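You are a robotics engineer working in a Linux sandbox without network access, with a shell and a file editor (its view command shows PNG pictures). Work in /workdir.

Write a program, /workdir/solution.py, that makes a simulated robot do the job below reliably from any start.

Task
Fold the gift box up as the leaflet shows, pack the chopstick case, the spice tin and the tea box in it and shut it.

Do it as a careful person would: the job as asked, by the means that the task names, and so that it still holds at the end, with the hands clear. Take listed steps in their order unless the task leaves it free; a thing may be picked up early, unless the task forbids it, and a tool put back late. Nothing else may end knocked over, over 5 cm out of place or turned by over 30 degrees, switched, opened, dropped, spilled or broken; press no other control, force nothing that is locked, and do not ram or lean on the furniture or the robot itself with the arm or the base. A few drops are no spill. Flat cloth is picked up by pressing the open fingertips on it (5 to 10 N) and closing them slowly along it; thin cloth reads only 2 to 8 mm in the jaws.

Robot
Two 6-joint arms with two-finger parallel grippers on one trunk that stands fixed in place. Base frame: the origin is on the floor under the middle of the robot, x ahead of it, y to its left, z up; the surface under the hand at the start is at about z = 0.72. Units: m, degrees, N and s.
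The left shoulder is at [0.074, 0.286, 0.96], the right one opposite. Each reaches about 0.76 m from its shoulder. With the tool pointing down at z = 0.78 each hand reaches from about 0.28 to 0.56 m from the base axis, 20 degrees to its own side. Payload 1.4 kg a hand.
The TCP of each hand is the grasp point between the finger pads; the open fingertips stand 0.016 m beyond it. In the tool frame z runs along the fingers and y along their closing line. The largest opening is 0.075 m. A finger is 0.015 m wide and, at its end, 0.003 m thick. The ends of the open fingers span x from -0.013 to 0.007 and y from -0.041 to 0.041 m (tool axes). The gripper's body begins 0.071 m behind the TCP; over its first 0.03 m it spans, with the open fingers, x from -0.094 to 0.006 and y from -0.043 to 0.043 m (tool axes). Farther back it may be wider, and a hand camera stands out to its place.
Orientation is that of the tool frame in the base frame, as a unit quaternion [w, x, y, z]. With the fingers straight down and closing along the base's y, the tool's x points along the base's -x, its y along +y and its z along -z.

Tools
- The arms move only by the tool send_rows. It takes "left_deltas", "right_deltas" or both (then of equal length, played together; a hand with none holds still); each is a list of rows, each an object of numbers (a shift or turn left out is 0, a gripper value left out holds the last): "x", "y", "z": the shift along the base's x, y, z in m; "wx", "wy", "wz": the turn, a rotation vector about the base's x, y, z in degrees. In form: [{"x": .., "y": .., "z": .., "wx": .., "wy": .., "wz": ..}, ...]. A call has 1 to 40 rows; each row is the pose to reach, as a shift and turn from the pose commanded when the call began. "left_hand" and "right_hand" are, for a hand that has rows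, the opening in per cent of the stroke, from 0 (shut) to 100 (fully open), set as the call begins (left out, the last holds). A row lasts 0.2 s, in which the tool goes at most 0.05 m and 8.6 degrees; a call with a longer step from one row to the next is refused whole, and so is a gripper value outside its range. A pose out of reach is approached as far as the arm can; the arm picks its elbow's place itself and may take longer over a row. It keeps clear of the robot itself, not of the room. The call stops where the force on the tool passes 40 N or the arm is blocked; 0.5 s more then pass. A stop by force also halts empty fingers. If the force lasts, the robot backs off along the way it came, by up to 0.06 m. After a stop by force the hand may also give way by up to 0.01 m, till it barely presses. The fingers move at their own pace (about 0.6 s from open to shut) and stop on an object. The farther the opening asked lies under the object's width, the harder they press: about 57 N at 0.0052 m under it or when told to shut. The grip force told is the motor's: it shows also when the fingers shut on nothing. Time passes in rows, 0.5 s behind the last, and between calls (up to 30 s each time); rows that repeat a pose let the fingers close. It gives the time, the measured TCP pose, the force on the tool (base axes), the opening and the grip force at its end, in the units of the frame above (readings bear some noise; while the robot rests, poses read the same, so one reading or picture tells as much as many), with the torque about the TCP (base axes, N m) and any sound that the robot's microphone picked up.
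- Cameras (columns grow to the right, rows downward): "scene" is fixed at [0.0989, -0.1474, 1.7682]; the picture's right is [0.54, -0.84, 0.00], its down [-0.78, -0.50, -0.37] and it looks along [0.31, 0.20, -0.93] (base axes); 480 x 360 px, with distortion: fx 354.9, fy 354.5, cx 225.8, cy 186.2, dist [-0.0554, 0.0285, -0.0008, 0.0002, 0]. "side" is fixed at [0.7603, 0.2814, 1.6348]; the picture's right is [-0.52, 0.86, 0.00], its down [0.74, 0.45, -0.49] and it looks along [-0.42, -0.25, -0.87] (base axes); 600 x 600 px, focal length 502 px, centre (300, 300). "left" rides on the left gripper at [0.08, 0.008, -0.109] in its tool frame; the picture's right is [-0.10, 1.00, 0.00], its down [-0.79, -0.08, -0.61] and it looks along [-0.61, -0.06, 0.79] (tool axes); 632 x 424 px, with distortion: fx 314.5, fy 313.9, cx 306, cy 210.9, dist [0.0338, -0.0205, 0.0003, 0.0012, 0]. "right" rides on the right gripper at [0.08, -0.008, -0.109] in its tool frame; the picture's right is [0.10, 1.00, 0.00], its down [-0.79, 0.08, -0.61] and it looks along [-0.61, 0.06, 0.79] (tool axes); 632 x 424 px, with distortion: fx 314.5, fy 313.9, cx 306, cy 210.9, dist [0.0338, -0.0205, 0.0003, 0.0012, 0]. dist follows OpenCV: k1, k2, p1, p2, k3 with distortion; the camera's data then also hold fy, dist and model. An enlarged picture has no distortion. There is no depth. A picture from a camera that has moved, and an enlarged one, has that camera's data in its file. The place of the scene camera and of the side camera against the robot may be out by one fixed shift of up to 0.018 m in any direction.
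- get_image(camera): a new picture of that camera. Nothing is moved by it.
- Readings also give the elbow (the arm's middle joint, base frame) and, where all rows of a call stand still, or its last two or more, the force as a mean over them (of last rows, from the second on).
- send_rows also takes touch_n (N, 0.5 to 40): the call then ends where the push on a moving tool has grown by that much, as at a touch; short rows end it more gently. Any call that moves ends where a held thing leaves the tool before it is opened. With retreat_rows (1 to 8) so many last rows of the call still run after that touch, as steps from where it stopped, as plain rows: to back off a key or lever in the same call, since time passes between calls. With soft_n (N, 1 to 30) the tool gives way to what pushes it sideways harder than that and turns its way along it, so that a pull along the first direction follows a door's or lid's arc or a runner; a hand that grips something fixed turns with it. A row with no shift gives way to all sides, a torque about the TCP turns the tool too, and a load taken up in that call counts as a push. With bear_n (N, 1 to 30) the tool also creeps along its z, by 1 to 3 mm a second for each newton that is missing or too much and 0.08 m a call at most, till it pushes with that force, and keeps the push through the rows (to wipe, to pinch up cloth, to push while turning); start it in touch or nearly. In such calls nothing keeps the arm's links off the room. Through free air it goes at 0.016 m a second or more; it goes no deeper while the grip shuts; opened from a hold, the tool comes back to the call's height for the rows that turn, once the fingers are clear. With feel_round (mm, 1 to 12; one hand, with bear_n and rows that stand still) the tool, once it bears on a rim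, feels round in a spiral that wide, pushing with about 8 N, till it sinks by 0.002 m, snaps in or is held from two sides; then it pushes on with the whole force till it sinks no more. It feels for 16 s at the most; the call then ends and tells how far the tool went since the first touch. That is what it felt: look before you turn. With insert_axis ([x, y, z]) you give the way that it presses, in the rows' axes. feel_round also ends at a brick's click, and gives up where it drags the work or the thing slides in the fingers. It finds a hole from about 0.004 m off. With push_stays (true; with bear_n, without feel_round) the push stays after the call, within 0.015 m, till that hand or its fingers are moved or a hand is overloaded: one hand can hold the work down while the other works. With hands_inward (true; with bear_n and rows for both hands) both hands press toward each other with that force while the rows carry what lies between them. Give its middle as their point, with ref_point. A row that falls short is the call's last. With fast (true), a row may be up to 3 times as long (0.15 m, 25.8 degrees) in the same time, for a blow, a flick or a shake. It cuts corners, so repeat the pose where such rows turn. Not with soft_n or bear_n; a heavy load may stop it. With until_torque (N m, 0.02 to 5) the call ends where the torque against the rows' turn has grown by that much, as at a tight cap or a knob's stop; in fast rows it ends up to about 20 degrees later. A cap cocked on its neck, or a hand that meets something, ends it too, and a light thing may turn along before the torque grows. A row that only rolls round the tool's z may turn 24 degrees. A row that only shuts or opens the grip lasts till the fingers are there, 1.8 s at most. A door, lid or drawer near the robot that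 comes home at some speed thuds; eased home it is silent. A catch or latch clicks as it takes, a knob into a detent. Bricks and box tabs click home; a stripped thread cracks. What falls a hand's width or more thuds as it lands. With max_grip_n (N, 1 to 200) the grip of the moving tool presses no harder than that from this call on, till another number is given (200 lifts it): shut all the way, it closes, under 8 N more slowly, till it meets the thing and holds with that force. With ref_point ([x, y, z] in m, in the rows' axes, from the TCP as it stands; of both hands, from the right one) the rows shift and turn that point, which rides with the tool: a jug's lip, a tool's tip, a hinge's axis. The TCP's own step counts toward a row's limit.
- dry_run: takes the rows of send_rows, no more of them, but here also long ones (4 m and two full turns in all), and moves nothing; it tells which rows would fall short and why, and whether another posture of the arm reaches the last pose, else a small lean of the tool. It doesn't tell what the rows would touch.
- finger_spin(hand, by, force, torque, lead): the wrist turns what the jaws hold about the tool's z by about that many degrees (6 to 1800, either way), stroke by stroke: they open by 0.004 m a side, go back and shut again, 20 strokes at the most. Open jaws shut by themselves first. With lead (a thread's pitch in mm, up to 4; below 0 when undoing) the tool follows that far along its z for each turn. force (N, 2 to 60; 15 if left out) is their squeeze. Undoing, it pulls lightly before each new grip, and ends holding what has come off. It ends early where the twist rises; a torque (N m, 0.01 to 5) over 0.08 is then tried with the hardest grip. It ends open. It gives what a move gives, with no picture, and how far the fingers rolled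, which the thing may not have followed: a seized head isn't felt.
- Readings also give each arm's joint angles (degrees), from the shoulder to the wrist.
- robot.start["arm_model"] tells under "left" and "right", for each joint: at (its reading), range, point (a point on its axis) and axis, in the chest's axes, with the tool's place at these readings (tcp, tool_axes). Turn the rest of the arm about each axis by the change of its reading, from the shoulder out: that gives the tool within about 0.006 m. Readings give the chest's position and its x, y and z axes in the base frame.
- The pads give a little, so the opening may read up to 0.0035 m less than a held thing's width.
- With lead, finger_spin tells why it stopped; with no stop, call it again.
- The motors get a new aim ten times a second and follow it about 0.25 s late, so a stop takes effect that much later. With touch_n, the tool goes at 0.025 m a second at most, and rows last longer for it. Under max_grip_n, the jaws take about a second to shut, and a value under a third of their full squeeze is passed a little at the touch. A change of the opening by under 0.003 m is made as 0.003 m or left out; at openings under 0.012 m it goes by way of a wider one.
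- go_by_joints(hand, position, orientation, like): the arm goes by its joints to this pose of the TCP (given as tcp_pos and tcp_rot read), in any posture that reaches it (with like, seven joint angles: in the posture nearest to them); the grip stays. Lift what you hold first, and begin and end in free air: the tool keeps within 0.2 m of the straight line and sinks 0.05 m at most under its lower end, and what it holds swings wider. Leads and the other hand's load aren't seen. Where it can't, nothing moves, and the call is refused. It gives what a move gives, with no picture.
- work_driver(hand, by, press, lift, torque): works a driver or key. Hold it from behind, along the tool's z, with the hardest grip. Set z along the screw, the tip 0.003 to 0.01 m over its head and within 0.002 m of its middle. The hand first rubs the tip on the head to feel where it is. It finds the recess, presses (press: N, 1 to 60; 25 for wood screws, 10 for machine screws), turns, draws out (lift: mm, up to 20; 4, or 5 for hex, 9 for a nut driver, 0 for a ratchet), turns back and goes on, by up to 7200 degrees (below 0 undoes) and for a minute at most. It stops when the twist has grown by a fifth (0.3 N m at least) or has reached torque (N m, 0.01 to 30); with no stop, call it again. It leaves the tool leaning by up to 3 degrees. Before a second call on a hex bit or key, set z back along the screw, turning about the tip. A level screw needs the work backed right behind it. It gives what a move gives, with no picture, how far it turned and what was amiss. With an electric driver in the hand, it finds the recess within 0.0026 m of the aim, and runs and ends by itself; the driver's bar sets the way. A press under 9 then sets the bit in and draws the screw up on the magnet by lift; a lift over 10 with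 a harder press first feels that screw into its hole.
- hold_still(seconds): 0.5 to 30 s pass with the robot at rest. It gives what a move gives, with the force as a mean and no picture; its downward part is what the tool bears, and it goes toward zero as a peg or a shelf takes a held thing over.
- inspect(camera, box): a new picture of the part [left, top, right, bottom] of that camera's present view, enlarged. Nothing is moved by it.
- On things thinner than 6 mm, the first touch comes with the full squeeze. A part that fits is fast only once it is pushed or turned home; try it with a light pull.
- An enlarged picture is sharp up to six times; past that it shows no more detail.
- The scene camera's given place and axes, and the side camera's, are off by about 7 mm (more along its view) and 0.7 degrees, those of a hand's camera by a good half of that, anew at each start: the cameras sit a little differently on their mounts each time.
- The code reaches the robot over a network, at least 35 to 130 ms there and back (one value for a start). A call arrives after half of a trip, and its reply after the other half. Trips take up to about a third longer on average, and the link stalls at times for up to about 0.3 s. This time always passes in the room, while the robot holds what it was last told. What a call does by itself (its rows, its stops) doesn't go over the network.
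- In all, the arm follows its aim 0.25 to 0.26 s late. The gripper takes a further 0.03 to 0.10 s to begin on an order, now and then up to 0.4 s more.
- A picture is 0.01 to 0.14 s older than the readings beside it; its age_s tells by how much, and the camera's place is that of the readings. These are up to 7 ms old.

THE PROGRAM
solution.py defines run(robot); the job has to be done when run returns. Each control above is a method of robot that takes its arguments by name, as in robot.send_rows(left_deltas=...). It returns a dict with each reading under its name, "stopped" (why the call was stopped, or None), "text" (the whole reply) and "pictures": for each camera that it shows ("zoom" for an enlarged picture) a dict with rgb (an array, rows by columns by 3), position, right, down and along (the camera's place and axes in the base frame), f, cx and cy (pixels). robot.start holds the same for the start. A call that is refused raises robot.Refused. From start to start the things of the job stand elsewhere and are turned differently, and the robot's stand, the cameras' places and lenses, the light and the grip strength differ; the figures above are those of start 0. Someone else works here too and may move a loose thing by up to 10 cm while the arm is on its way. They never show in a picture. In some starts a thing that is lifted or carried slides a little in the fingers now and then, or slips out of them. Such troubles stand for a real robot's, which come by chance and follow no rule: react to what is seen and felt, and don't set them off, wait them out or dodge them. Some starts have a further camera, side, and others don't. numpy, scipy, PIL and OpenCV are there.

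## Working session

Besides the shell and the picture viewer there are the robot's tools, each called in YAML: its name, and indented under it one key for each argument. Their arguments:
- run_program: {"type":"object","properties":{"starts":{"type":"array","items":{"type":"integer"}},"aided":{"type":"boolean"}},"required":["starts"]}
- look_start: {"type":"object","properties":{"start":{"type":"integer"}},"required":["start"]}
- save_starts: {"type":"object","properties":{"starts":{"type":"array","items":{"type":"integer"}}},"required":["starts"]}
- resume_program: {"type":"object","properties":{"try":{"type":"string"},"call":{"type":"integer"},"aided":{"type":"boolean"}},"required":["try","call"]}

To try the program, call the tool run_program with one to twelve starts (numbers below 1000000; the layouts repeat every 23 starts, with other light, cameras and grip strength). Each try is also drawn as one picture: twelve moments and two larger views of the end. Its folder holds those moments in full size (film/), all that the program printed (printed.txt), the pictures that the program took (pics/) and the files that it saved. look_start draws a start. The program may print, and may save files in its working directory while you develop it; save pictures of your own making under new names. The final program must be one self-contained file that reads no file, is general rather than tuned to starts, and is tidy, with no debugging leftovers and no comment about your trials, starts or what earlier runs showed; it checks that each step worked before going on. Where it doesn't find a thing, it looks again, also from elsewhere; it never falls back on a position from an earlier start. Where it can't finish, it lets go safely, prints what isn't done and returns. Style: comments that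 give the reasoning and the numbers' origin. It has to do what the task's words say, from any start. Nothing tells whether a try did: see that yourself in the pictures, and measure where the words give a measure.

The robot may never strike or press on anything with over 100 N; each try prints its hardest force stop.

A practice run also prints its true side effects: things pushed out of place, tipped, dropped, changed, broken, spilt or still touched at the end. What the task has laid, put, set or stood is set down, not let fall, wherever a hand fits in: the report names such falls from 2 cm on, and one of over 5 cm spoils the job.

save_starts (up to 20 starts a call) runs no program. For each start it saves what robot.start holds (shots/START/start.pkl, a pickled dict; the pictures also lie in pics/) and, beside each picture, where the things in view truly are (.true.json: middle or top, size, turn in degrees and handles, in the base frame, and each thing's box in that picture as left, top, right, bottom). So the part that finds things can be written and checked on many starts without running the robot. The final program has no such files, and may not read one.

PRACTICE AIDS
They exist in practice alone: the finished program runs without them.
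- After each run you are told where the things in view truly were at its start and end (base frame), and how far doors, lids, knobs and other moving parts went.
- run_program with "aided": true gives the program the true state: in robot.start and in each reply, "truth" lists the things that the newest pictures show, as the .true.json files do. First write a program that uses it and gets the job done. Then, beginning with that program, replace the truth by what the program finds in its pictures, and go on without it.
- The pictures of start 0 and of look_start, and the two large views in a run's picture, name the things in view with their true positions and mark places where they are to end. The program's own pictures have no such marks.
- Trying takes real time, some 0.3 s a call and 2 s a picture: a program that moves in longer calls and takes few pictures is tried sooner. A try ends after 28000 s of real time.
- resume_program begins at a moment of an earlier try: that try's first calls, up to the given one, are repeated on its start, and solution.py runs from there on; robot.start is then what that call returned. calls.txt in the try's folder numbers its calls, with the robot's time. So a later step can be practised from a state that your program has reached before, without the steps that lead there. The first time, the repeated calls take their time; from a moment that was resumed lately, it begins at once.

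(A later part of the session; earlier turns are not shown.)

```bash
cd /workdir && ls src dev | head -150 && wc -l src/*.py dev/steps.py
```

```text
dev:
a2.py
a3.py
a4.py
a5.py
a6.py
a7.py
a8.py
a9.py
b
build.sh
cal.pkl
core.py
dbg.py
e1.py
e2.py
e3.py
e4.py
e5.py
e6.py
e7.py
e8.py
f
geom0.py
hand0.py
kin.py
l
last
leaf.png
leaf2.png
mot0.py
off.py
ov0.png
ov1.png
overview.py
rect0.py
shape.py
sheet.py
steps.py
steps_067.py
vis0.py

src:
a_geometry.py
b
b_shapes.py
c_vision.py
d_arm.py
dbg.py
e_rig.py
f
f_job.py
off.py
t1.py
x.py
   83 src/a_geometry.py
   94 src/b_shapes.py
  188 src/c_vision.py
  145 src/d_arm.py
   85 src/dbg.py
  223 src/e_rig.py
    6 src/f_job.py
   17 src/off.py
   12 src/t1.py
   12 src/x.py
  250 dev/steps.py
 1115 total
```

```bash
cd /workdir && cat src/a_geometry.py src/b_shapes.py src/c_vision.py
```

```text
import copy
import heapq
import re

import cv2
import numpy as np
from scipy import ndimage
from scipy.optimize import least_squares
from scipy.spatial import ConvexHull, cKDTree
from scipy.spatial.transform import Rotation

rad, deg, norm = np.radians, np.degrees, np.linalg.norm
UP = np.array([0, 0, 1.])
TABLE = .72


class Failed(Exception):
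    """A step did not work."""


def vec(*v):
    return np.array(v + (0,) * (3 - len(v)), float)


def mm(*v):
    return vec(*v) / 1e3


def unit(v):
    return np.asarray(v, float) / (norm(v, axis=-1, keepdims=True) + 1e-12)


def cos_sin(degrees):
    return np.cos(rad(degrees)), np.sin(rad(degrees))


def rotm(degrees):
    return cv2.Rodrigues(rad(np.asarray(degrees, float)))[0]


def rotv(R):
    return deg(Rotation.from_matrix(R[:3, :3]).as_rotvec())


def axes(z, x):
    """The rotation with this z axis whose x axis comes nearest to x."""
    z = unit(z)
    x = unit(x - z * np.dot(x, z))
    return np.column_stack([x, np.cross(z, x), z])


def pose(p, R=np.eye(3)):
    T = np.eye(4)
    T[:3, :3], T[:3, 3] = R, p
    return T


def turn(point, axis, degrees):
    R = rotm(np.multiply(axis, degrees))
    return pose(point - R @ point, R)


def inv(T):
    return pose(-T[:3, :3].T @ T[:3, 3], T[:3, :3].T)


def apply(T, p):
    return np.asarray(p, float) @ T[:3, :3].T + T[:3, 3]


def blend(A, B, t):
    return pose(A[:3, 3] + t * (B - A)[:3, 3], rotm(t * rotv(B @ inv(A))) @ A[:3, :3])


def gap(A, B):
    """Distance and angle between two poses."""
    return norm((A - B)[:3, 3]), norm(rotv(A @ inv(B)))


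def raised(T, height):
    return pose(height * UP) @ T


def mirrored(half):
    return half + [(-x, y) for x, y in half[::-1] if x]


SIDE = {-1: 'left', 1: 'right'}
PANELS = {
    'base': (None, (0, 0), mirrored([(90.7, -56), (90.7, 56)])),
    'front wall': ('base', (0, -1), mirrored([(0, -107), (5, -108.2), (9, -111.7), (11, -117.6), (88.4, -117.6),
                                              (88.4, -56)])),
    'back wall': ('base', (0, 1), mirrored([(88.4, 56), (88.4, 117.9)])),
    'lid': ('back wall', (0, 1), mirrored([(82.6, 117.9), (82.6, 227.6)])),
    'tuck flap': ('lid', (0, 1), mirrored([(78.6, 227.6), (78.6, 261), (76.9, 269.3), (72.2, 276.4), (65, 281.1),
                                           (56.6, 282.8)]))}
PANELS.update({
    f'{side} {name}': (parent, (s, 0), [(s * x, y) for x, y in outline][::s])
    for s, side in SIDE.items() for name, parent, outline in (
        ('front ear', 'front wall',
         [(88.4, -115.8), (116, -114), (140, -100.3), (140, -63), (137, -58.7), (88.4, -58.5)]),
        ('back ear', 'back wall', [(88.4, 58.5), (137, 58.7), (140, 63), (140, 100.3), (116, 114), (88.4, 115.8)]),
        ('outer wall', 'base', [(90.7, -56.3), (152.7, -56.6), (152.7, 56.6), (90.7, 56.3)]),
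        ('wall top', f'{side} outer wall', [(152.7, -53.7), (157.6, -53.7), (157.6, 53.7), (152.7, 53.7)]),
        ('inner wall', f'{side} wall top', [(157.6, -53.7), (218, -50.5), (218, 50.5), (157.6, 53.7)]),
        ('lid wing', 'lid', [(82.6, 119.5), (95, 122.3), (102.8, 126.4), (109.6, 131.5), (117.5, 139.4),
                             (124.6, 148.3), (131, 157), (136, 166), (136, 203), (82.6, 222)]))})
GOODS = {'chopstick case': (130, 28, 17), 'spice tin': (70, 44, 18), 'tea box': (80, 46, 18)}


class Solid:
    """Flat panels joined by hinges. T is its pose, None until it has been seen."""

    def __init__(self, name, panels, thick, angle):
        self.name, self.panels, self.thick = name, panels, thick / 1e3
        self.T, self.angle = None, dict.fromkeys(panels, angle)
        outlines = [np.array(outline) / 1e3 for _, _, outline in panels.values()]
        self.corners = [np.c_[outline, [self.thick / 2] * len(outline)] for outline in outlines]
        self.hulls = [ConvexHull(outline).equations for outline in outlines]
        rim, skin = [], []
        for k, corners in enumerate(self.corners):
            for a, b in zip(corners, np.roll(corners, -1, 0)):
                n = int(norm(b - a) / .004)
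                rim += [(k, a + (b - a) * (i + .5) / n, np.cross(unit(b - a), UP)) for i in range(n)]
            xs, ys, zs = [np.linspace(c.min(), c.max(), int(np.ptp(c) / .01) + 2) for c in corners.T]
            skin += [(k, (x, y, zs[0])) for x in xs for y in ys]
        self.rim, self.skin = ([np.array(column) for column in zip(*rows)] for rows in (rim, skin))
        beyond = self.rim[1] + .0005 * self.rim[2]
        self.cut = ~np.any([self.within(hull, beyond) for hull in self.hulls], 0)

    @staticmethod
    def within(hull, points):
        return (points[:, :2] @ hull[:, :2].T + hull[:, 2]).max(1) < 0

    def posed(self, T=None, angles={}):
        other = copy.copy(self)
        other.T, other.angle = self.T if T is None else T, {**self.angle, **angles}
        return other

    def frames(self):
        """For each panel, the pose that takes it from the flat pattern to its place."""
        frames = {}
        for name, (parent, out, outline) in self.panels.items():
            hinge = mm(*out) * min(np.dot(outline, out)) + self.thick / 2 * UP
            frames[name] = frames.get(parent, self.T) @ turn(hinge, (out[1], -out[0], 0), self.angle[name])
        return frames

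    def place(self, panels, points):
        F = np.array(list(self.frames().values()))[panels]
        return np.einsum('nij,nj->ni', F[:, :3, :3], points) + F[:, :3, 3]

    def cloud(self):
        return self.place(*self.skin)

    def hit(self, eye, rays):
        """How far along each ray the first panel is met."""
        first = np.full(len(rays), np.inf)
        for F, hull in zip(self.frames().values(), self.hulls):
            start, way = apply(inv(F), eye), rays @ F[:3, :3]
            t = (self.thick / 2 - start[2]) / (way[:, 2] + 1e-12)
            first = np.where((t > 0) & (t < first) & self.within(hull, start + t[:, None] * way), t, first)
        return first


class Item(Solid):
    """A block: a top face with four sides folded down from it. T lies in the middle of the top."""

    def __init__(self, name):
        x, y, h = np.multiply(GOODS[name], (.5, .5, 1))
        panels = {'top': (None, (0, 0), mirrored([(x, -y), (x, y)]))}
        for s in (-1, 1):
            panels['end', s] = ('top', (s, 0), s * np.array([(x, -y), (x + h, -y), (x + h, y), (x, y)]))
            panels['flank', s] = ('top', (0, s), s * np.array(mirrored([(x, y), (x, y + h)])))
        super().__init__(name, panels, 0, -90)
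        self.length, self.width, self.height = mm(*GOODS[name])


class View:
    """A picture and the pose T of its camera (x right, y down, z along)."""

    def __init__(self, picture):
        self.rgb = cv2.GaussianBlur(picture['rgb'].astype('f4'), (0, 0), .8)
        self.size = np.array(self.rgb.shape[1::-1])
        self.T = pose(picture['position'], axes(picture['along'], picture['right']))
        self.f = np.array([picture['f'], picture.get('fy', picture['f'])])
        self.centre = np.array([picture['cx'], picture['cy']]) - .5
        self.dist = np.asarray(picture.get('dist', np.zeros(5)), float)
        self.clear = np.ones(self.rgb.shape[:2], 'f4')

    def project(self, points, T=None):
        X = apply(inv(self.T if T is None else T), points)
        x, y = (X[..., i] / np.maximum(X[..., 2], 1e-3) for i in (0, 1))
        r = np.minimum(x * x + y * y, 2)
        k1, k2, p1, p2, _ = self.dist
        k, xy = 1 + k1 * r + k2 * r * r, np.clip(2 * x * y, -2, 2)
        return self.centre + self.f * np.stack([x * k + p1 * xy + p2 * (r + 2 * np.minimum(x * x, 2)),
                                                y * k + p2 * xy + p1 * (r + 2 * np.minimum(y * y, 2))], -1)

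    def rays(self, pixels):
        flat = cv2.undistortPoints(((pixels - self.centre) / self.f).reshape(-1, 1, 2), np.eye(3), self.dist)
        return unit(np.c_[flat[:, 0], np.ones(len(flat))]) @ self.T[:3, :3].T

    @staticmethod
    def at(image, pixels):
        return ndimage.map_coordinates(image, [pixels[..., 1], pixels[..., 0]], order=1, output='f4')

    def wood(self):
        """The table's colour in this camera."""
        pixels = self.project(table_grid(vec(.55, 0, TABLE), (.25, .45), .01))
        colours = np.stack([self.at(self.rgb[..., i], pixels) for i in range(3)], -1)
        colours = colours[colours[..., 0] > 1.6 * colours[..., 2] + 5]
        if len(colours) < 50:
            raise Failed('the table is not in view')
        return np.median(colours, 0)

    def balance(self, wood):
        r, g, b = cv2.split((self.rgb * (1, .67, .37) / wood).astype('f4'))
        self.warmth = (r - b) / (r + b + .05)
        self.tint = (g - .476 * r - .524 * b) / (r + g + b + .15)
        self.red = r - .5 * b

    def hide(self, centres, radii):
        """Mark what the arms' spheres cover."""
        ring = np.transpose(cos_sin(np.arange(0, 360, 30)))
        for centre, radius in zip(centres, radii):
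            if apply(inv(self.T), centre)[2] > radius + .015:
                across = axes(centre - self.T[:3, 3], self.T[:3, 0])[:, :2]
                outline = self.project(centre + radius * ring @ across.T)
                cv2.fillPoly(self.clear, [np.clip(outline, -9999, 9999).astype('i4')], 0)

    def colour(self, name):
        """From 1, where a pixel has this thing's colour, to -1, where it surely has not."""
        if name == 'gift box':
            return np.interp(self.warmth, (-.15, .02, .15, .3), (1, 0, 0, -1))
        if name == 'chopstick case':
            return np.interp(self.tint, (-.09, -.02), (1, -1))
        own = (self.warmth > .42) == (name == 'spice tin')
        return np.minimum(np.interp(self.tint, (.01, .045), (-1, 1)), np.where(own, 1, -.3))

    def find_edges(self, thing, pixels, normals, outline, reach):
        """Along each normal: how many pixels off the thing's colour ends, and whether it does."""
        steps = np.arange(-reach - 3, reach + 3.1, .5)
        lines = pixels[:, None] + steps[:, None] * normals[:, None]
        if isinstance(thing, Item):
            level = self.at(self.tint, lines) * (1 if thing.name == 'chopstick case' else -1)
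            inner, outer = level[:, :-12], level[:, 12:]
            valid = (inner < outer - .025) & (outer > -.02 + .25 * inner)
        else:
            level, warmth = self.at(self.red, lines), self.at(self.warmth, lines)
            inner, outer = warmth[:, :-12], warmth[:, 12:]
            valid = (inner < 0) & np.where(outline[:, None], outer > .15, warmth[:, 8:-4] > inner + .05)
        slope, steps = level[:, 7:-5] - level[:, 5:-7], steps[6:-6]
        peak = slope >= ndimage.maximum_filter1d(slope, 3, mode='constant', cval=np.inf)
        score = slope * (valid & peak) * (1 - .5 * (steps / reach) ** 2)
        best = np.clip(score.argmax(1), 1, len(steps) - 2)
        a, b, c = (slope[np.arange(len(best)), best + i] for i in (-1, 0, 1))
        return steps[best] + np.clip((a - c) / np.minimum(a - 2 * b + c, -1e-9), -2, 2) / 4, score.max(1) > .006

    def edges(self, thing, screen=None):
        """The edge points of thing that should show: panel, place in the pattern, pixel, normal, on outline."""
        (panels, points, outward), eye = thing.rim, self.T[:3, 3]
        P = thing.place(panels, points)
        out, face = ((thing.place(panels, points + d) - P) for d in (outward, UP))
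        facing, front = ((unit(eye - P) * d).sum(1) for d in (out, face))
        pixels = self.project(P)
        normals = unit(self.project(P + 1e-3 * np.cross(face, out)) - pixels)[:, ::-1] * (-1, 1) * np.sign(front)[:, None]
        inner = P - .0015 * out - eye
        seen = (thing.hit(eye, inner) > 1 - 1e-6) & (self.at(self.clear, pixels) > .99) & (abs(front) > .05)
        if screen:
            seen &= screen.hit(eye, P + .003 * (out + UP) - eye) > 1
        outline = np.isinf(thing.hit(eye, self.rays(pixels + 1.5 * normals))) & np.isinf(
            thing.hit(eye, self.rays(pixels + (3 + .002 * self.f[0] / norm(inner, axis=1))[:, None] * normals)))
        use = seen & (outline | thing.cut & (facing > .3) & (thing.thick > 0))
        points = points + np.outer(np.sign(front) * ~(outline & (facing > 0)), thing.thick / 2 * UP)
        panels, points = panels[use], points[use]
        return panels, points, self.project(thing.place(panels, points)), normals[use], outline[use]


def table_grid(centre, half, step):
    x, y = (np.arange(-round(h / step), round(h / step) + 1) * step for h in half)
    return centre + np.stack(np.meshgrid(x, y, 0, indexing='ij'), -1)[:, :, 0]


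def search(views, thing, half, yaws, step=.003):
    """Slide and turn thing over the table to where its outline covers most of its colour."""
    centre = thing.T[:3, 3]
    faces = [apply(F, corners) for F, corners in zip(thing.frames().values(), thing.corners)]
    size = round(1.2 * norm(np.vstack(faces) - centre, axis=1).max() / step) + 4
    grid = table_grid(centre, np.add(half, size * step), step)
    maps = [view.at(view.colour(thing.name) * view.clear, view.project(grid)) for view in views]
    best = -np.inf, None
    for yaw in yaws:
        spin, total = turn(centre, UP, yaw), 0
        for view, seen in zip(views, maps):
            eye, shadow = view.T[:3, 3], np.zeros((2 * size + 1,) * 2, 'f4')
            for face in faces:
                rays = apply(spin, face) - eye
                cast = eye - centre + rays * (centre[2] - eye[2]) / np.minimum(rays[:, 2:], -.01)
                cv2.fillPoly(shadow, [np.round(cast[:, 1::-1] / step + size).astype('i4')], 1)
            total = total + cv2.matchTemplate(seen, shadow, cv2.TM_CCORR) / shadow.sum()
        i, j = np.unravel_index(total.argmax(), total.shape)
        if total[i, j] > best[0]:
            best = total[i, j], pose(grid[i + size, j + size] - centre) @ spin @ thing.T
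    return thing.posed(best[1]), best[0]


def fit(views, thing, reaches, loose=(.02, .02, 0, 0, 0, 10), hinges={}, camera=(0,) * 6, screen=None):
    """Pull the model's edges onto those in the pictures. Gives the model, the share of its outline found,
    and the information matrix."""
    spread = np.r_[camera, loose, list(hinges.values())]
    free, mounts = np.flatnonzero(spread), [view.T for view in views]

    def model(x):
        d = np.zeros(len(spread))
        d[free] = x * spread[free]
        angles = {name: thing.angle[name] + change for name, change in zip(hinges, d[12:])}
        return thing.posed(thing.T @ pose(d[6:9], rotm(d[9:12])), angles), pose(d[:3], rotm(d[3:6]))

    x = np.zeros(len(free))
    for reach in reaches:
        now, nudge = model(x)
        trials = [model(x + 1e-3 * e) for e in np.eye(len(x))]
        rows = []
        for view, mount in zip(views, mounts):
            view.T = mount @ nudge
            panels, points, pixels, normals, outline = view.edges(now, screen)
            J = np.stack([((view.project(other.place(panels, points), mount @ shift) - pixels) * normals).sum(1)
                          for other, shift in trials], 1) * 1e3
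            rows.append((J, outline, *view.find_edges(now, pixels, normals, outline, reach)))
        J, outline, offset, found = map(np.concatenate, zip(*rows))
        change, noise = 0 * x, max(reach / 4, .7)
        for _ in range(8):
            weight = found / noise ** 2 / (1 + ((offset - J @ change) / noise) ** 2) ** (1 if reach > 12 else 2)
            information = J.T @ (J * weight[:, None])
            change = np.linalg.solve(information + 10 * np.eye(len(x)), J.T @ (weight * offset) - 10 * x)
        x = x + change
    now, nudge = model(x)
    for view, mount in zip(views, mounts):
        view.T = mount @ nudge
    good = found & (abs(offset - J @ change) < 2)
    now.points, now.share = good.sum(), good[outline].sum() / max(outline.sum(), 1)
    now.information = information / np.outer(spread[free], spread[free])
    return now


def table_bounds(view):
    """Least x, least y and greatest y of the table top, which is brighter than the floor around it."""
    grid = table_grid(vec(.4, 0, TABLE), (.32, .85), .004)
    pixels = view.project(grid)
    light = np.log(np.maximum(view.at(view.red, pixels), 0) + .05)
    usable = view.at(view.clear, pixels) > .99
    wood = usable & (view.at(view.warmth, pixels) > .3)
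    x, y = grid[:, 0, 0], grid[0, :, 1]
    bounds = []
    for axis, way, allowed, band in ((0, 3, x < .42, abs(y) < .4), (1, 3, y < -.3, x > .36), (1, -3, y > .3, x > .36)):
        valid = np.roll(wood, -way, axis) & np.roll(usable, way, axis)
        drop = valid & (np.roll(light, -way, axis) - np.roll(light, way, axis) > .25)
        count, hits = (np.compress(band, m, 1 - axis).sum(1 - axis) for m in (valid, drop))
        share = ndimage.uniform_filter1d(hits / (count + 10), 5) * allowed
        places = (x, y)[axis]
        seen = places[count > 10]
        bounds.append(places[share.argmax()] if share.max() > .5 else seen.min() if way > 0 else seen.max())
    return bounds
```

```bash
cd /workdir && cat src/d_arm.py src/e_rig.py
```

```text
class Chain:
    """Kinematics of one arm. Of the seven joints listed, the third is fixed."""
    LIVE = [0, 1, 3, 4, 5, 6]

    def __init__(self, start, hand):
        model, chest = start['arm_model'][hand], np.array(start['chest position'])
        self.at, self.range, self.point, self.axis = (
            np.array(model[key], float)[self.LIVE] for key in ('at', 'range', 'point', 'axis'))
        self.point, self.axis = self.point + chest, unit(self.axis)
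        self.range[2, 0] = 18
        x, _, z = np.array(model['tool_axes'])
        self.tool = pose(model['tcp'] + chest, axes(z, x))

    def links(self, q):
        """The TCP's pose, and a point on and the direction of each joint's axis."""
        T, points, directions = np.eye(4), [], []
        for point, axis, angle in zip(self.point, self.axis, q - self.at):
            points.append(apply(T, point))
            directions.append(T[:3, :3] @ axis)
            T = T @ turn(point, axis, angle)
        return T @ self.tool, np.array(points), np.array(directions)

    def jacobian(self, q):
        T, points, directions = self.links(q)
        return T, np.vstack([np.cross(directions, T[:3, 3] - points).T, directions.T])

    def solve(self, goal, q, zero):
        """Damped least squares; a radian counts as 0.2 m. Gives the joints and what is left to go."""
        scale, (low, high) = np.array([1, 1, 1, .2, .2, .2]), self.range.T + zero
        for _ in range(40):
            T, J = self.jacobian(q)
            error = np.r_[(goal - T)[:3, 3], rad(rotv(goal @ inv(T)))] * scale
            if norm(error) < 2e-4:
                break
            J = J * scale[:, None]
            for _ in range(2):
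                step = deg(J.T @ np.linalg.solve(J @ J.T + 1e-4 * np.eye(6), error))
                J = J * np.where(step > 0, q < high, q > low)
            if abs(step).max() < .005:
                break
            q = np.clip(q + step * min(1, 25 / abs(step).max()), low, high)
        return q, norm(error)


TIP = pose(.016 * UP)
STIFF = rad([80, 80, 80, 15, 10, 10])
RUB = np.array([.4, .62, .62, .8, .8, 1])
RUB_LOAD = np.array([0, .09, .08, .3, 1.1, 0])
SAG = np.array([0, -.2, -.12, -.08, 0, 0])
FLEX = np.array([0, .065, .03, .45, .9, 0])
LASH = np.array([.18, .09, .03, .05, .1, .11])
SWEEP = np.array([1, 1, .8, .6, .5, .75])


class Arm:
    GUESS = np.array([0.] * 6 + [0, 0, 0, 0, -.9, 0] + [0] * 6)
    SPREAD = np.array([1, 1, 1, 4, 3, 3] + [20, 20, 15, .4, .4, 1] + [3, 3, 4, .4, .4, .4])

    def __init__(self, start, s):
        self.s, self.hand = s, SIDE[s]
        self.chain = Chain(start, self.hand)
        self.cal, self.sights = self.GUESS.copy(), []
        self.way, self.force = np.zeros(6), np.zeros(6)
        self.read(start)
        self.sent, self.goal = self.tcp, self.q
        self.mount = inv(self.tcp @ TIP) @ View(start['pictures'][self.hand]).T
        self.park = pose((.27, -.38 * s, .9), axes(-UP, (-1, 0, 0)))
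        self.load = None

    def read(self, reply):
        w, x, y, z = reply[self.hand + '_tcp_rot']
        self.tcp = pose(reply[self.hand + '_tcp_pos'], Rotation.from_quat([x, y, z, w]).as_matrix())
        self.q = np.array(reply[self.hand + '_joint angles'])[Chain.LIVE]
        self.width = reply[self.hand + '_grip_width']

    def weight(self, q):
        """Gravity's torque on each joint."""
        T, P, A = self.chain.links(q)
        centres = np.array([P[0], (P[1] + P[2]) / 2, (P[2] + P[3]) / 2, P[4], P[5], apply(T, mm(-35, 0, -85))])
        masses = np.array([0, 1.3, .9, .45, .35, .6])
        lever = np.array([masses[j:] @ (centres[j:] - P[j]) for j in range(6)])
        return 9.81 * (lever[:, 0] * A[:, 1] - lever[:, 1] * A[:, 0])

    @property
    def base(self):
        return pose(self.cal[6:9] / 1e3) @ turn(self.chain.point[0], self.cal[9:12], 1)

    @property
    def eye(self):
        return self.mount @ pose(self.cal[12:15] / 1e3, rotm(self.cal[15:]))

    def tip_at(self, q, way=0):
        return self.base @ self.chain.links(q + self.cal[:6] + FLEX * self.weight(q) - LASH * way)[0] @ TIP

    @property
    def tip(self):
        return self.tip_at(self.q, self.way)

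    @property
    def wanted(self):
        return self.tip_at(self.goal)

    def outward(self, point):
        """The level line from the arm's base to a point."""
        return (point - apply(self.base, self.chain.point[0])) * (1, 1, 0)

    def solve(self, T, near=(35, 45, 80, 50, 90, 0)):
        zero = self.cal[:6]
        q, error = self.chain.solve(inv(self.base) @ T @ inv(TIP), near + zero, zero)
        return q - zero - FLEX * self.weight(q), error

    def room(self, T):
        """Degrees to the nearest joint limit at this pose; -1 if it is out of reach."""
        q, error = self.solve(T)
        return -1 if error > 1e-3 else min((q - self.chain.range[:, 0]).min(), (self.chain.range[:, 1] - q).min())

    def spheres(self, q, width):
        """Centres and radii of spheres that cover the arm; the first twelve are the fingers."""
        T, P, A = self.chain.links(q + self.cal[:6])
        w = width * 500
        jaw = [(-2, w + 1, -7, 8), (-9, w + 2, -24, 14), (-8, w + 6, -48, 15), (-36, w + 6, -50, 16),
               (-55, w + 8, -66, 18), (-12, w + 8, -68, 18)] + [(x, 25 + w / 2, -88, 22) for x in (-14, -44, -74)]
        hand = np.array([(x, s * y, z, r) for x, y, z, r in jaw for s in (-1, 1)]
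                        + [(-44, 0, -120, 32), (-44, 0, -160, 34), (85, 0, -132, 26)]
                        + [(x, 0, -138, 14) for x in (5, 30, 55)]) / 1e3
        motor = A[4] * np.sign(A[4] @ np.cross(P[4] - P[3], np.cross(UP, P[3] - P[0])))
        links = np.vstack([np.linspace(P[4] + .06 * motor, P[4], 3), (P[3] + P[4]) / 2,
                           np.linspace(P[3], P[2], 6), np.linspace(P[2], P[1], 6)[1:4]])
        return (np.vstack([apply(self.base @ T @ TIP, hand[:, :3]), apply(self.base, links)]),
                np.r_[hand[:, 3], [.04] * len(links)])

    def calibrate(self):
        """Fit the arm's errors to its sights of the blank. Gives each sight's misfit in standard deviations."""
        def misfit(cal):
            self.cal = cal
            errors, base, eye = [(cal - self.GUESS) / self.SPREAD], self.base, TIP @ self.eye
            for q, T, weights in self.sights:
                E = inv(T) @ base @ self.chain.links(q + cal[:6])[0] @ eye
                e = weights @ np.r_[E[:3, 3], rotv(E)]
                errors.append(e / (1 + e @ e / 30) ** .25)
            return np.concatenate(errors)
        best = least_squares(misfit, self.cal, method='lm', xtol=1e-4, ftol=1e-4).x
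        return norm(misfit(best)[18:].reshape(-1, 6), axis=1)


class Rig:
    """Both arms and the cameras, and what they know of the table."""

    def __init__(self, robot):
        self.robot, self.heard = robot, []
        self.arm = {s: Arm(robot.start, s) for s in SIDE}
        self.both = tuple(self.arm.values())
        self.box = Solid('gift box', PANELS, 1.6, 0.)
        self.items = {name: Item(name) for name in GOODS}
        self.scene, self.skew, self.wood = View(robot.start['pictures']['scene']), np.eye(4), {}
        self.bounds = None

    def call(self, control, **arguments):
        try:
            reply = getattr(self.robot, control)(**arguments)
        except self.robot.Refused as refusal:
            raise Failed(str(refusal))
        self.heard += re.findall(r'\w+', ' '.join(re.findall(r'heard:(.*)', reply['text'])))
        if 'left_tcp_pos' in reply:
            for a in self.both:
                a.read(reply)
        return reply

    def move(self, paths, speed=.18, spin=40, jaws={}, rest=1, squeeze=None):
        marks = {}
        for a, path in paths.items():
            path = [m if isinstance(m, tuple) else (m,) for m in (path if isinstance(path, list) else [path])]
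            marks[a] = [(a.wanted, a.force)] + [(T, np.concatenate([*load, np.zeros(6)])[:6]) for T, *load in path]
        steps = {a: [] for a in paths}
        for i in range(max(map(len, marks.values())) - 1):
            legs = {a: (m + m[-1:] * (i + 1))[i:i + 2] for a, m in marks.items()}
            longest = np.max([(*gap(A, B), norm(G - F)) for (A, F), (B, G) in legs.values()], 0)
            count = max(1, int(np.ceil(max(longest / (speed, spin, 25)) / .2)))
            for a, ((A, F), (B, G)) in legs.items():
                steps[a] += [(blend(A, B, t), F + t * (G - F)) for t in np.arange(1, count + 1) / count]
        rows, ends = {a: [] for a in paths}, {}
        for a in paths:
            q, way = a.goal, a.way
            stuck = q if a.force.any() else a.q - LASH * way
            for T, F in steps[a]:
                q, error = a.solve(T, q)
                if error > 3e-3:
                    raise Failed(f'the {a.hand} hand cannot reach')
                going = abs(q - stuck) > .12
                way, stuck = np.where(going, np.sign(q - stuck), way), np.where(going, q, stuck)
                wrench = np.r_[F[:3], F[3:] + np.cross(T[:3, :3] @ TIP[:3, 3], F[:3])]
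                lead = a.chain.jacobian(q)[1].T @ wrench / STIFF + way * (RUB + RUB_LOAD * abs(a.weight(q)) + LASH)
                rows[a].append(a.chain.links(q + SAG + lead)[0])
            rows[a] += rows[a][-1:] * rest
            ends[a] = q, way, F
        for a in paths:
            a.goal, a.way, a.force = ends[a]
        options = {a.hand + '_hand': float(np.clip(width / .075 * 100, 0, 100)) for a, width in jaws.items()}
        self.play(rows, dict(options, max_grip_n=squeeze) if squeeze else options)

    def play(self, rows, options):
        count = max(map(len, rows.values()))
        rows = {a: rows.get(a, [a.sent] * count) for a in self.both if a in rows or a.force.any()}
        queue = [[a.sent for a in rows]]
        for row in zip(*rows.values()):
            last = queue[-1]
            parts = int(np.max([np.divide(gap(A, B), (.049, 8.4)) for A, B in zip(last, row)])) + 1
            queue += [[blend(A, B, (i + 1) / parts) for A, B in zip(last, row)] for i in range(parts)]
        batch = dict(zip(rows, zip(*queue[1:41])))
        keys = 'x', 'y', 'z', 'wx', 'wy', 'wz'
        reply = self.call('send_rows', **options, **{
            a.hand + '_deltas': [dict(zip(keys, np.r_[(T - a.sent)[:3, 3], rotv(T @ inv(a.sent))].tolist()))
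                                 for T in poses] for a, poses in batch.items()})
        stopped, done = reply['stopped'], 40
        for a in self.both:
            a.sent = a.tcp if stopped else batch.get(a, [a.sent])[-1]
        if stopped and 'held thing left' in stopped and not any(a.load for a in rows):
            row = re.search(r'row (\d+)', stopped)
            done = int(row[1]) if row else done
        elif stopped or 'out of reach' in reply['text']:
            for a in self.both:
                a.sent, a.goal, a.force = a.tcp, a.q, np.zeros(6)
            raise Failed(stopped or 'a hand fell short')
        if queue[done + 1:]:
            self.play(dict(zip(rows, map(list, zip(*queue[done + 1:])))), options)

    def set_jaws(self, a, width, squeeze=None, rest=2):
        self.move({a: (a.wanted, a.force)}, jaws={a: width}, squeeze=squeeze, rest=rest)

    def gauge(self, a, width, ignore=None):
        """A function of the joints: the arm's distance to the things, the table, the trunk and the other arm."""
        other = self.arm[-a.s]
        others, sizes = other.spheres(other.q, other.width)
        things = [t for t in (self.box, *self.items.values()) if t.T is not None and t.name != ignore]
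        tree = cKDTree(np.vstack([t.cloud() for t in things] + [vec(0)]))
        trunk = apply(a.base, (0, 0, .855))

        def clearance(q):
            P, r = a.spheres(q, width)
            if a.load:
                ends = np.outer(np.linspace(-.5, .5, 5), vec(a.load.length - a.load.width))
                P, r = np.vstack([P, apply(a.tip_at(q) @ a.load.T, ends)]), np.r_[r, [.03] * 5]
            to_trunk = norm(np.maximum(abs(P - trunk) - (.18, .42, .035), 0), axis=1)
            to_other = (norm(P[:, None] - others, axis=2) - sizes).min(1)
            return np.array([(tree.query(P)[0] - r).min(), (P[:, 2] - r).min() - TABLE,
                             (to_trunk - r).min() - .005, (to_other - r)[12:].min() - .02])
        return clearance

    def reach(self, a, goal, width=None):
        """Go to a pose round all obstacles: the shortest way through a random web of postures."""
        if a.room(goal) < 0:
            raise Failed(f'the {a.hand} hand cannot reach')
        clearance, other = self.gauge(a, max(a.width, width or 0)), self.arm[-a.s]
        nodes, random = [a.goal, a.solve(goal)[0]], np.random.default_rng(0)
        if clearance(nodes[1])[3] < .01 and not other.force.any() and gap(other.wanted, other.park)[0] > .02:
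            self.reach(other, other.park)
            return self.reach(a, goal, width)
        need = np.minimum(np.minimum(*map(clearance, nodes)) - .002, .018)
        nodes += [a.solve(raised(T, up) @ pose(-back * UP))[0] for T in (a.wanted, goal)
                  for up, back in ((.04, 0), (.09, 0), (0, .05), (.05, .05))] + [a.solve(a.park)[0]]
        for i, j in random.integers(len(nodes), size=(60, 2)):
            q = nodes[i] + random.uniform() * (nodes[j] - nodes[i]) + random.normal(0, (14, 12, 12, 20, 20, 35))
            nodes.append(np.clip(q, *(a.chain.range + (4, -4)).T))
        heap, seen = [(0, 0, 0, [a.goal])], set()
        while heap:
            cost, i, _, path = heapq.heappop(heap)
            leg = np.linspace(nodes[i], path[-1], int(abs((nodes[i] - path[-1]) * SWEEP).max() / 2) + 1, False)
            if i in seen or not all((clearance(q) >= need).all() for q in leg):
                continue
            seen.add(i)
            path = path + [*leg[::3][::-1]]
            if i == 1:
                return self.move({a: [a.tip_at(q) for q in path[2:-1]] + [goal]}, .2,
                                 jaws={} if width is None else {a: width})
            for j in set(range(len(nodes))) - seen:
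                heapq.heappush(heap, (cost + norm((nodes[j] - nodes[i]) * SWEEP) + 3, j, i, path))
        raise Failed(f'the {a.hand} hand finds no free way')

    def view(self, camera, reply):
        view = View(next(iter(reply['pictures'].values())))
        view.T = next((a.tip @ a.eye for a in self.both if a.hand == camera), self.skew @ view.T)
        if camera not in self.wood:
            self.wood[camera] = view.wood()
        view.balance(self.wood[camera])
        for a in self.both:
            view.hide(*a.spheres(a.q, a.width))
        return view

    def look(self, camera):
        return self.view(camera, self.call('get_image', camera=camera))

    def zoom(self, thing, margin):
        """The scene camera's enlarged picture of a thing and so much around it."""
        points = np.vstack([thing.cloud() + margin * vec(*cos_sin(angle)) for angle in range(0, 360, 45)])
        pixels = self.scene.project(apply(inv(self.skew), points))
        low = np.clip(pixels.min(0), 0, self.scene.size - 60)
        box = np.r_[low, np.clip(pixels.max(0), low + 60, self.scene.size)]
        return self.view('scene', self.call('inspect', camera='scene', box=box.astype(int).tolist()))

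    def find_blank(self):
        self.move({a: turn(a.chain.point[0], UP, -30 * a.s) @ raised(a.park, .03) for a in self.both})
        view = self.look('scene')
        self.bounds = table_bounds(view)
        box = search([view], self.box.posed(pose((.45, 0, TABLE))), (.25, .35), range(0, 360, 5), .005)[0]
        view = self.zoom(box, .03)
        given = inv(self.skew) @ view.T
        box = fit([view], box, (20, 12, 6, 4, 3, 3), camera=(.012,) * 3 + (.7,) * 3)
        if box.share < .4:
            raise Failed('the flat box is not in view')
        self.box, self.skew = box, view.T @ inv(given)

    def sight(self, a):
        view, wide = self.look(a.hand), len(a.sights) < 2
        if wide:
            view.T = self.box.T @ inv(search([view], self.box, (.08, .08), range(-12, 13, 3))[0].T) @ view.T
        box = fit([view], self.box, (40, 30) * wide + (25, 15, 8, 4, 3, 3), (0,) * 6, camera=(.05,) * 3 + (15,) * 3)
        log('sight', box.points, box.share)
        if box.points > 70 and box.share > .5:
            doubt = np.linalg.inv(box.information) + np.diag([.0004] * 3 + [.12] * 3) ** 2
            a.sights.append((a.q + FLEX * a.weight(a.q) - LASH * a.way, view.T,
                             np.linalg.cholesky(np.linalg.inv(doubt)).T))
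            a.calibrate()

    def calibrate(self, a):
        random = np.random.default_rng(0)
        for _ in range(4):
            before, middle = self.box.T, apply(self.box.T, mm(0, 50))
            a.sights, poses, clearance = [], [], self.gauge(a, 0)
            while len(poses) < 40:
                c, s = cos_sin(random.uniform(-40, 140))
                R = axes((random.uniform(-.4, .9), a.s * random.uniform(-.3, 1.1), -1), (-c, -a.s * s, 0))
                gaze = R @ (-.4, 0, .9)
                eye = middle + vec(*random.uniform(-.06, .06, 2)) - gaze * random.uniform(.22, .3)
                T = pose(eye - R @ a.mount[:3, 3], R)
                if gaze[2] < -.6 and T[1, 3] * a.s < .1 and T[0, 3] < .5 and a.room(T) > 12:
                    q = a.solve(T)[0]
                    poses += [(T, q)] * bool(clearance(q).min() > .05)
            tour = [min(poses, key=lambda p: abs(p[1] - a.q).sum())]
            while len(tour) < 8:
                tour.append(max(poses, key=lambda p: min(norm(p[1] - q) for _, q in tour)))
            while tour:
                tour.sort(key=lambda p: -abs(p[1] - a.q).max())
                T = tour.pop()[0]
                if a.room(T) > 4:
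                    self.reach(a, T, 0)
                    self.sight(a)
            self.reach(a, a.park)
            self.locate()
            moved, turned = gap(before, self.box.T)
            log('cal', a.hand, a.cal, a.calibrate(), moved * 1e3, turned)
            if moved < .002 and turned < 1 and (a.calibrate() < 8).sum() >= 6:
                return
            a.cal = a.GUESS.copy()
        raise Failed(f'the {a.hand} arm could not be calibrated')

    def locate(self, hinges={}, hands=()):
        """Find the box again, and the angles of these hinges (name: how far each may be out)."""
        views = [self.zoom(self.box, .04)] + [self.look(a.hand) for a in hands]
        box = fit(views, self.box, (24, 16, 10, 6, 4, 3), hinges=hinges)
        if box.share < .6 or box.points < 40:
            views = [self.zoom(self.box, .14)] + [self.look(a.hand) for a in self.both]
            box = search(views, self.box, (.13, .13), range(-48, 49, 4))[0]
            box = fit(views, box, (24, 16, 10, 6, 4, 3), hinges=hinges)
            if box.share < .4 or box.points < 40:
                raise Failed('the box is not to be seen where and as it should be')
        self.box = box
```

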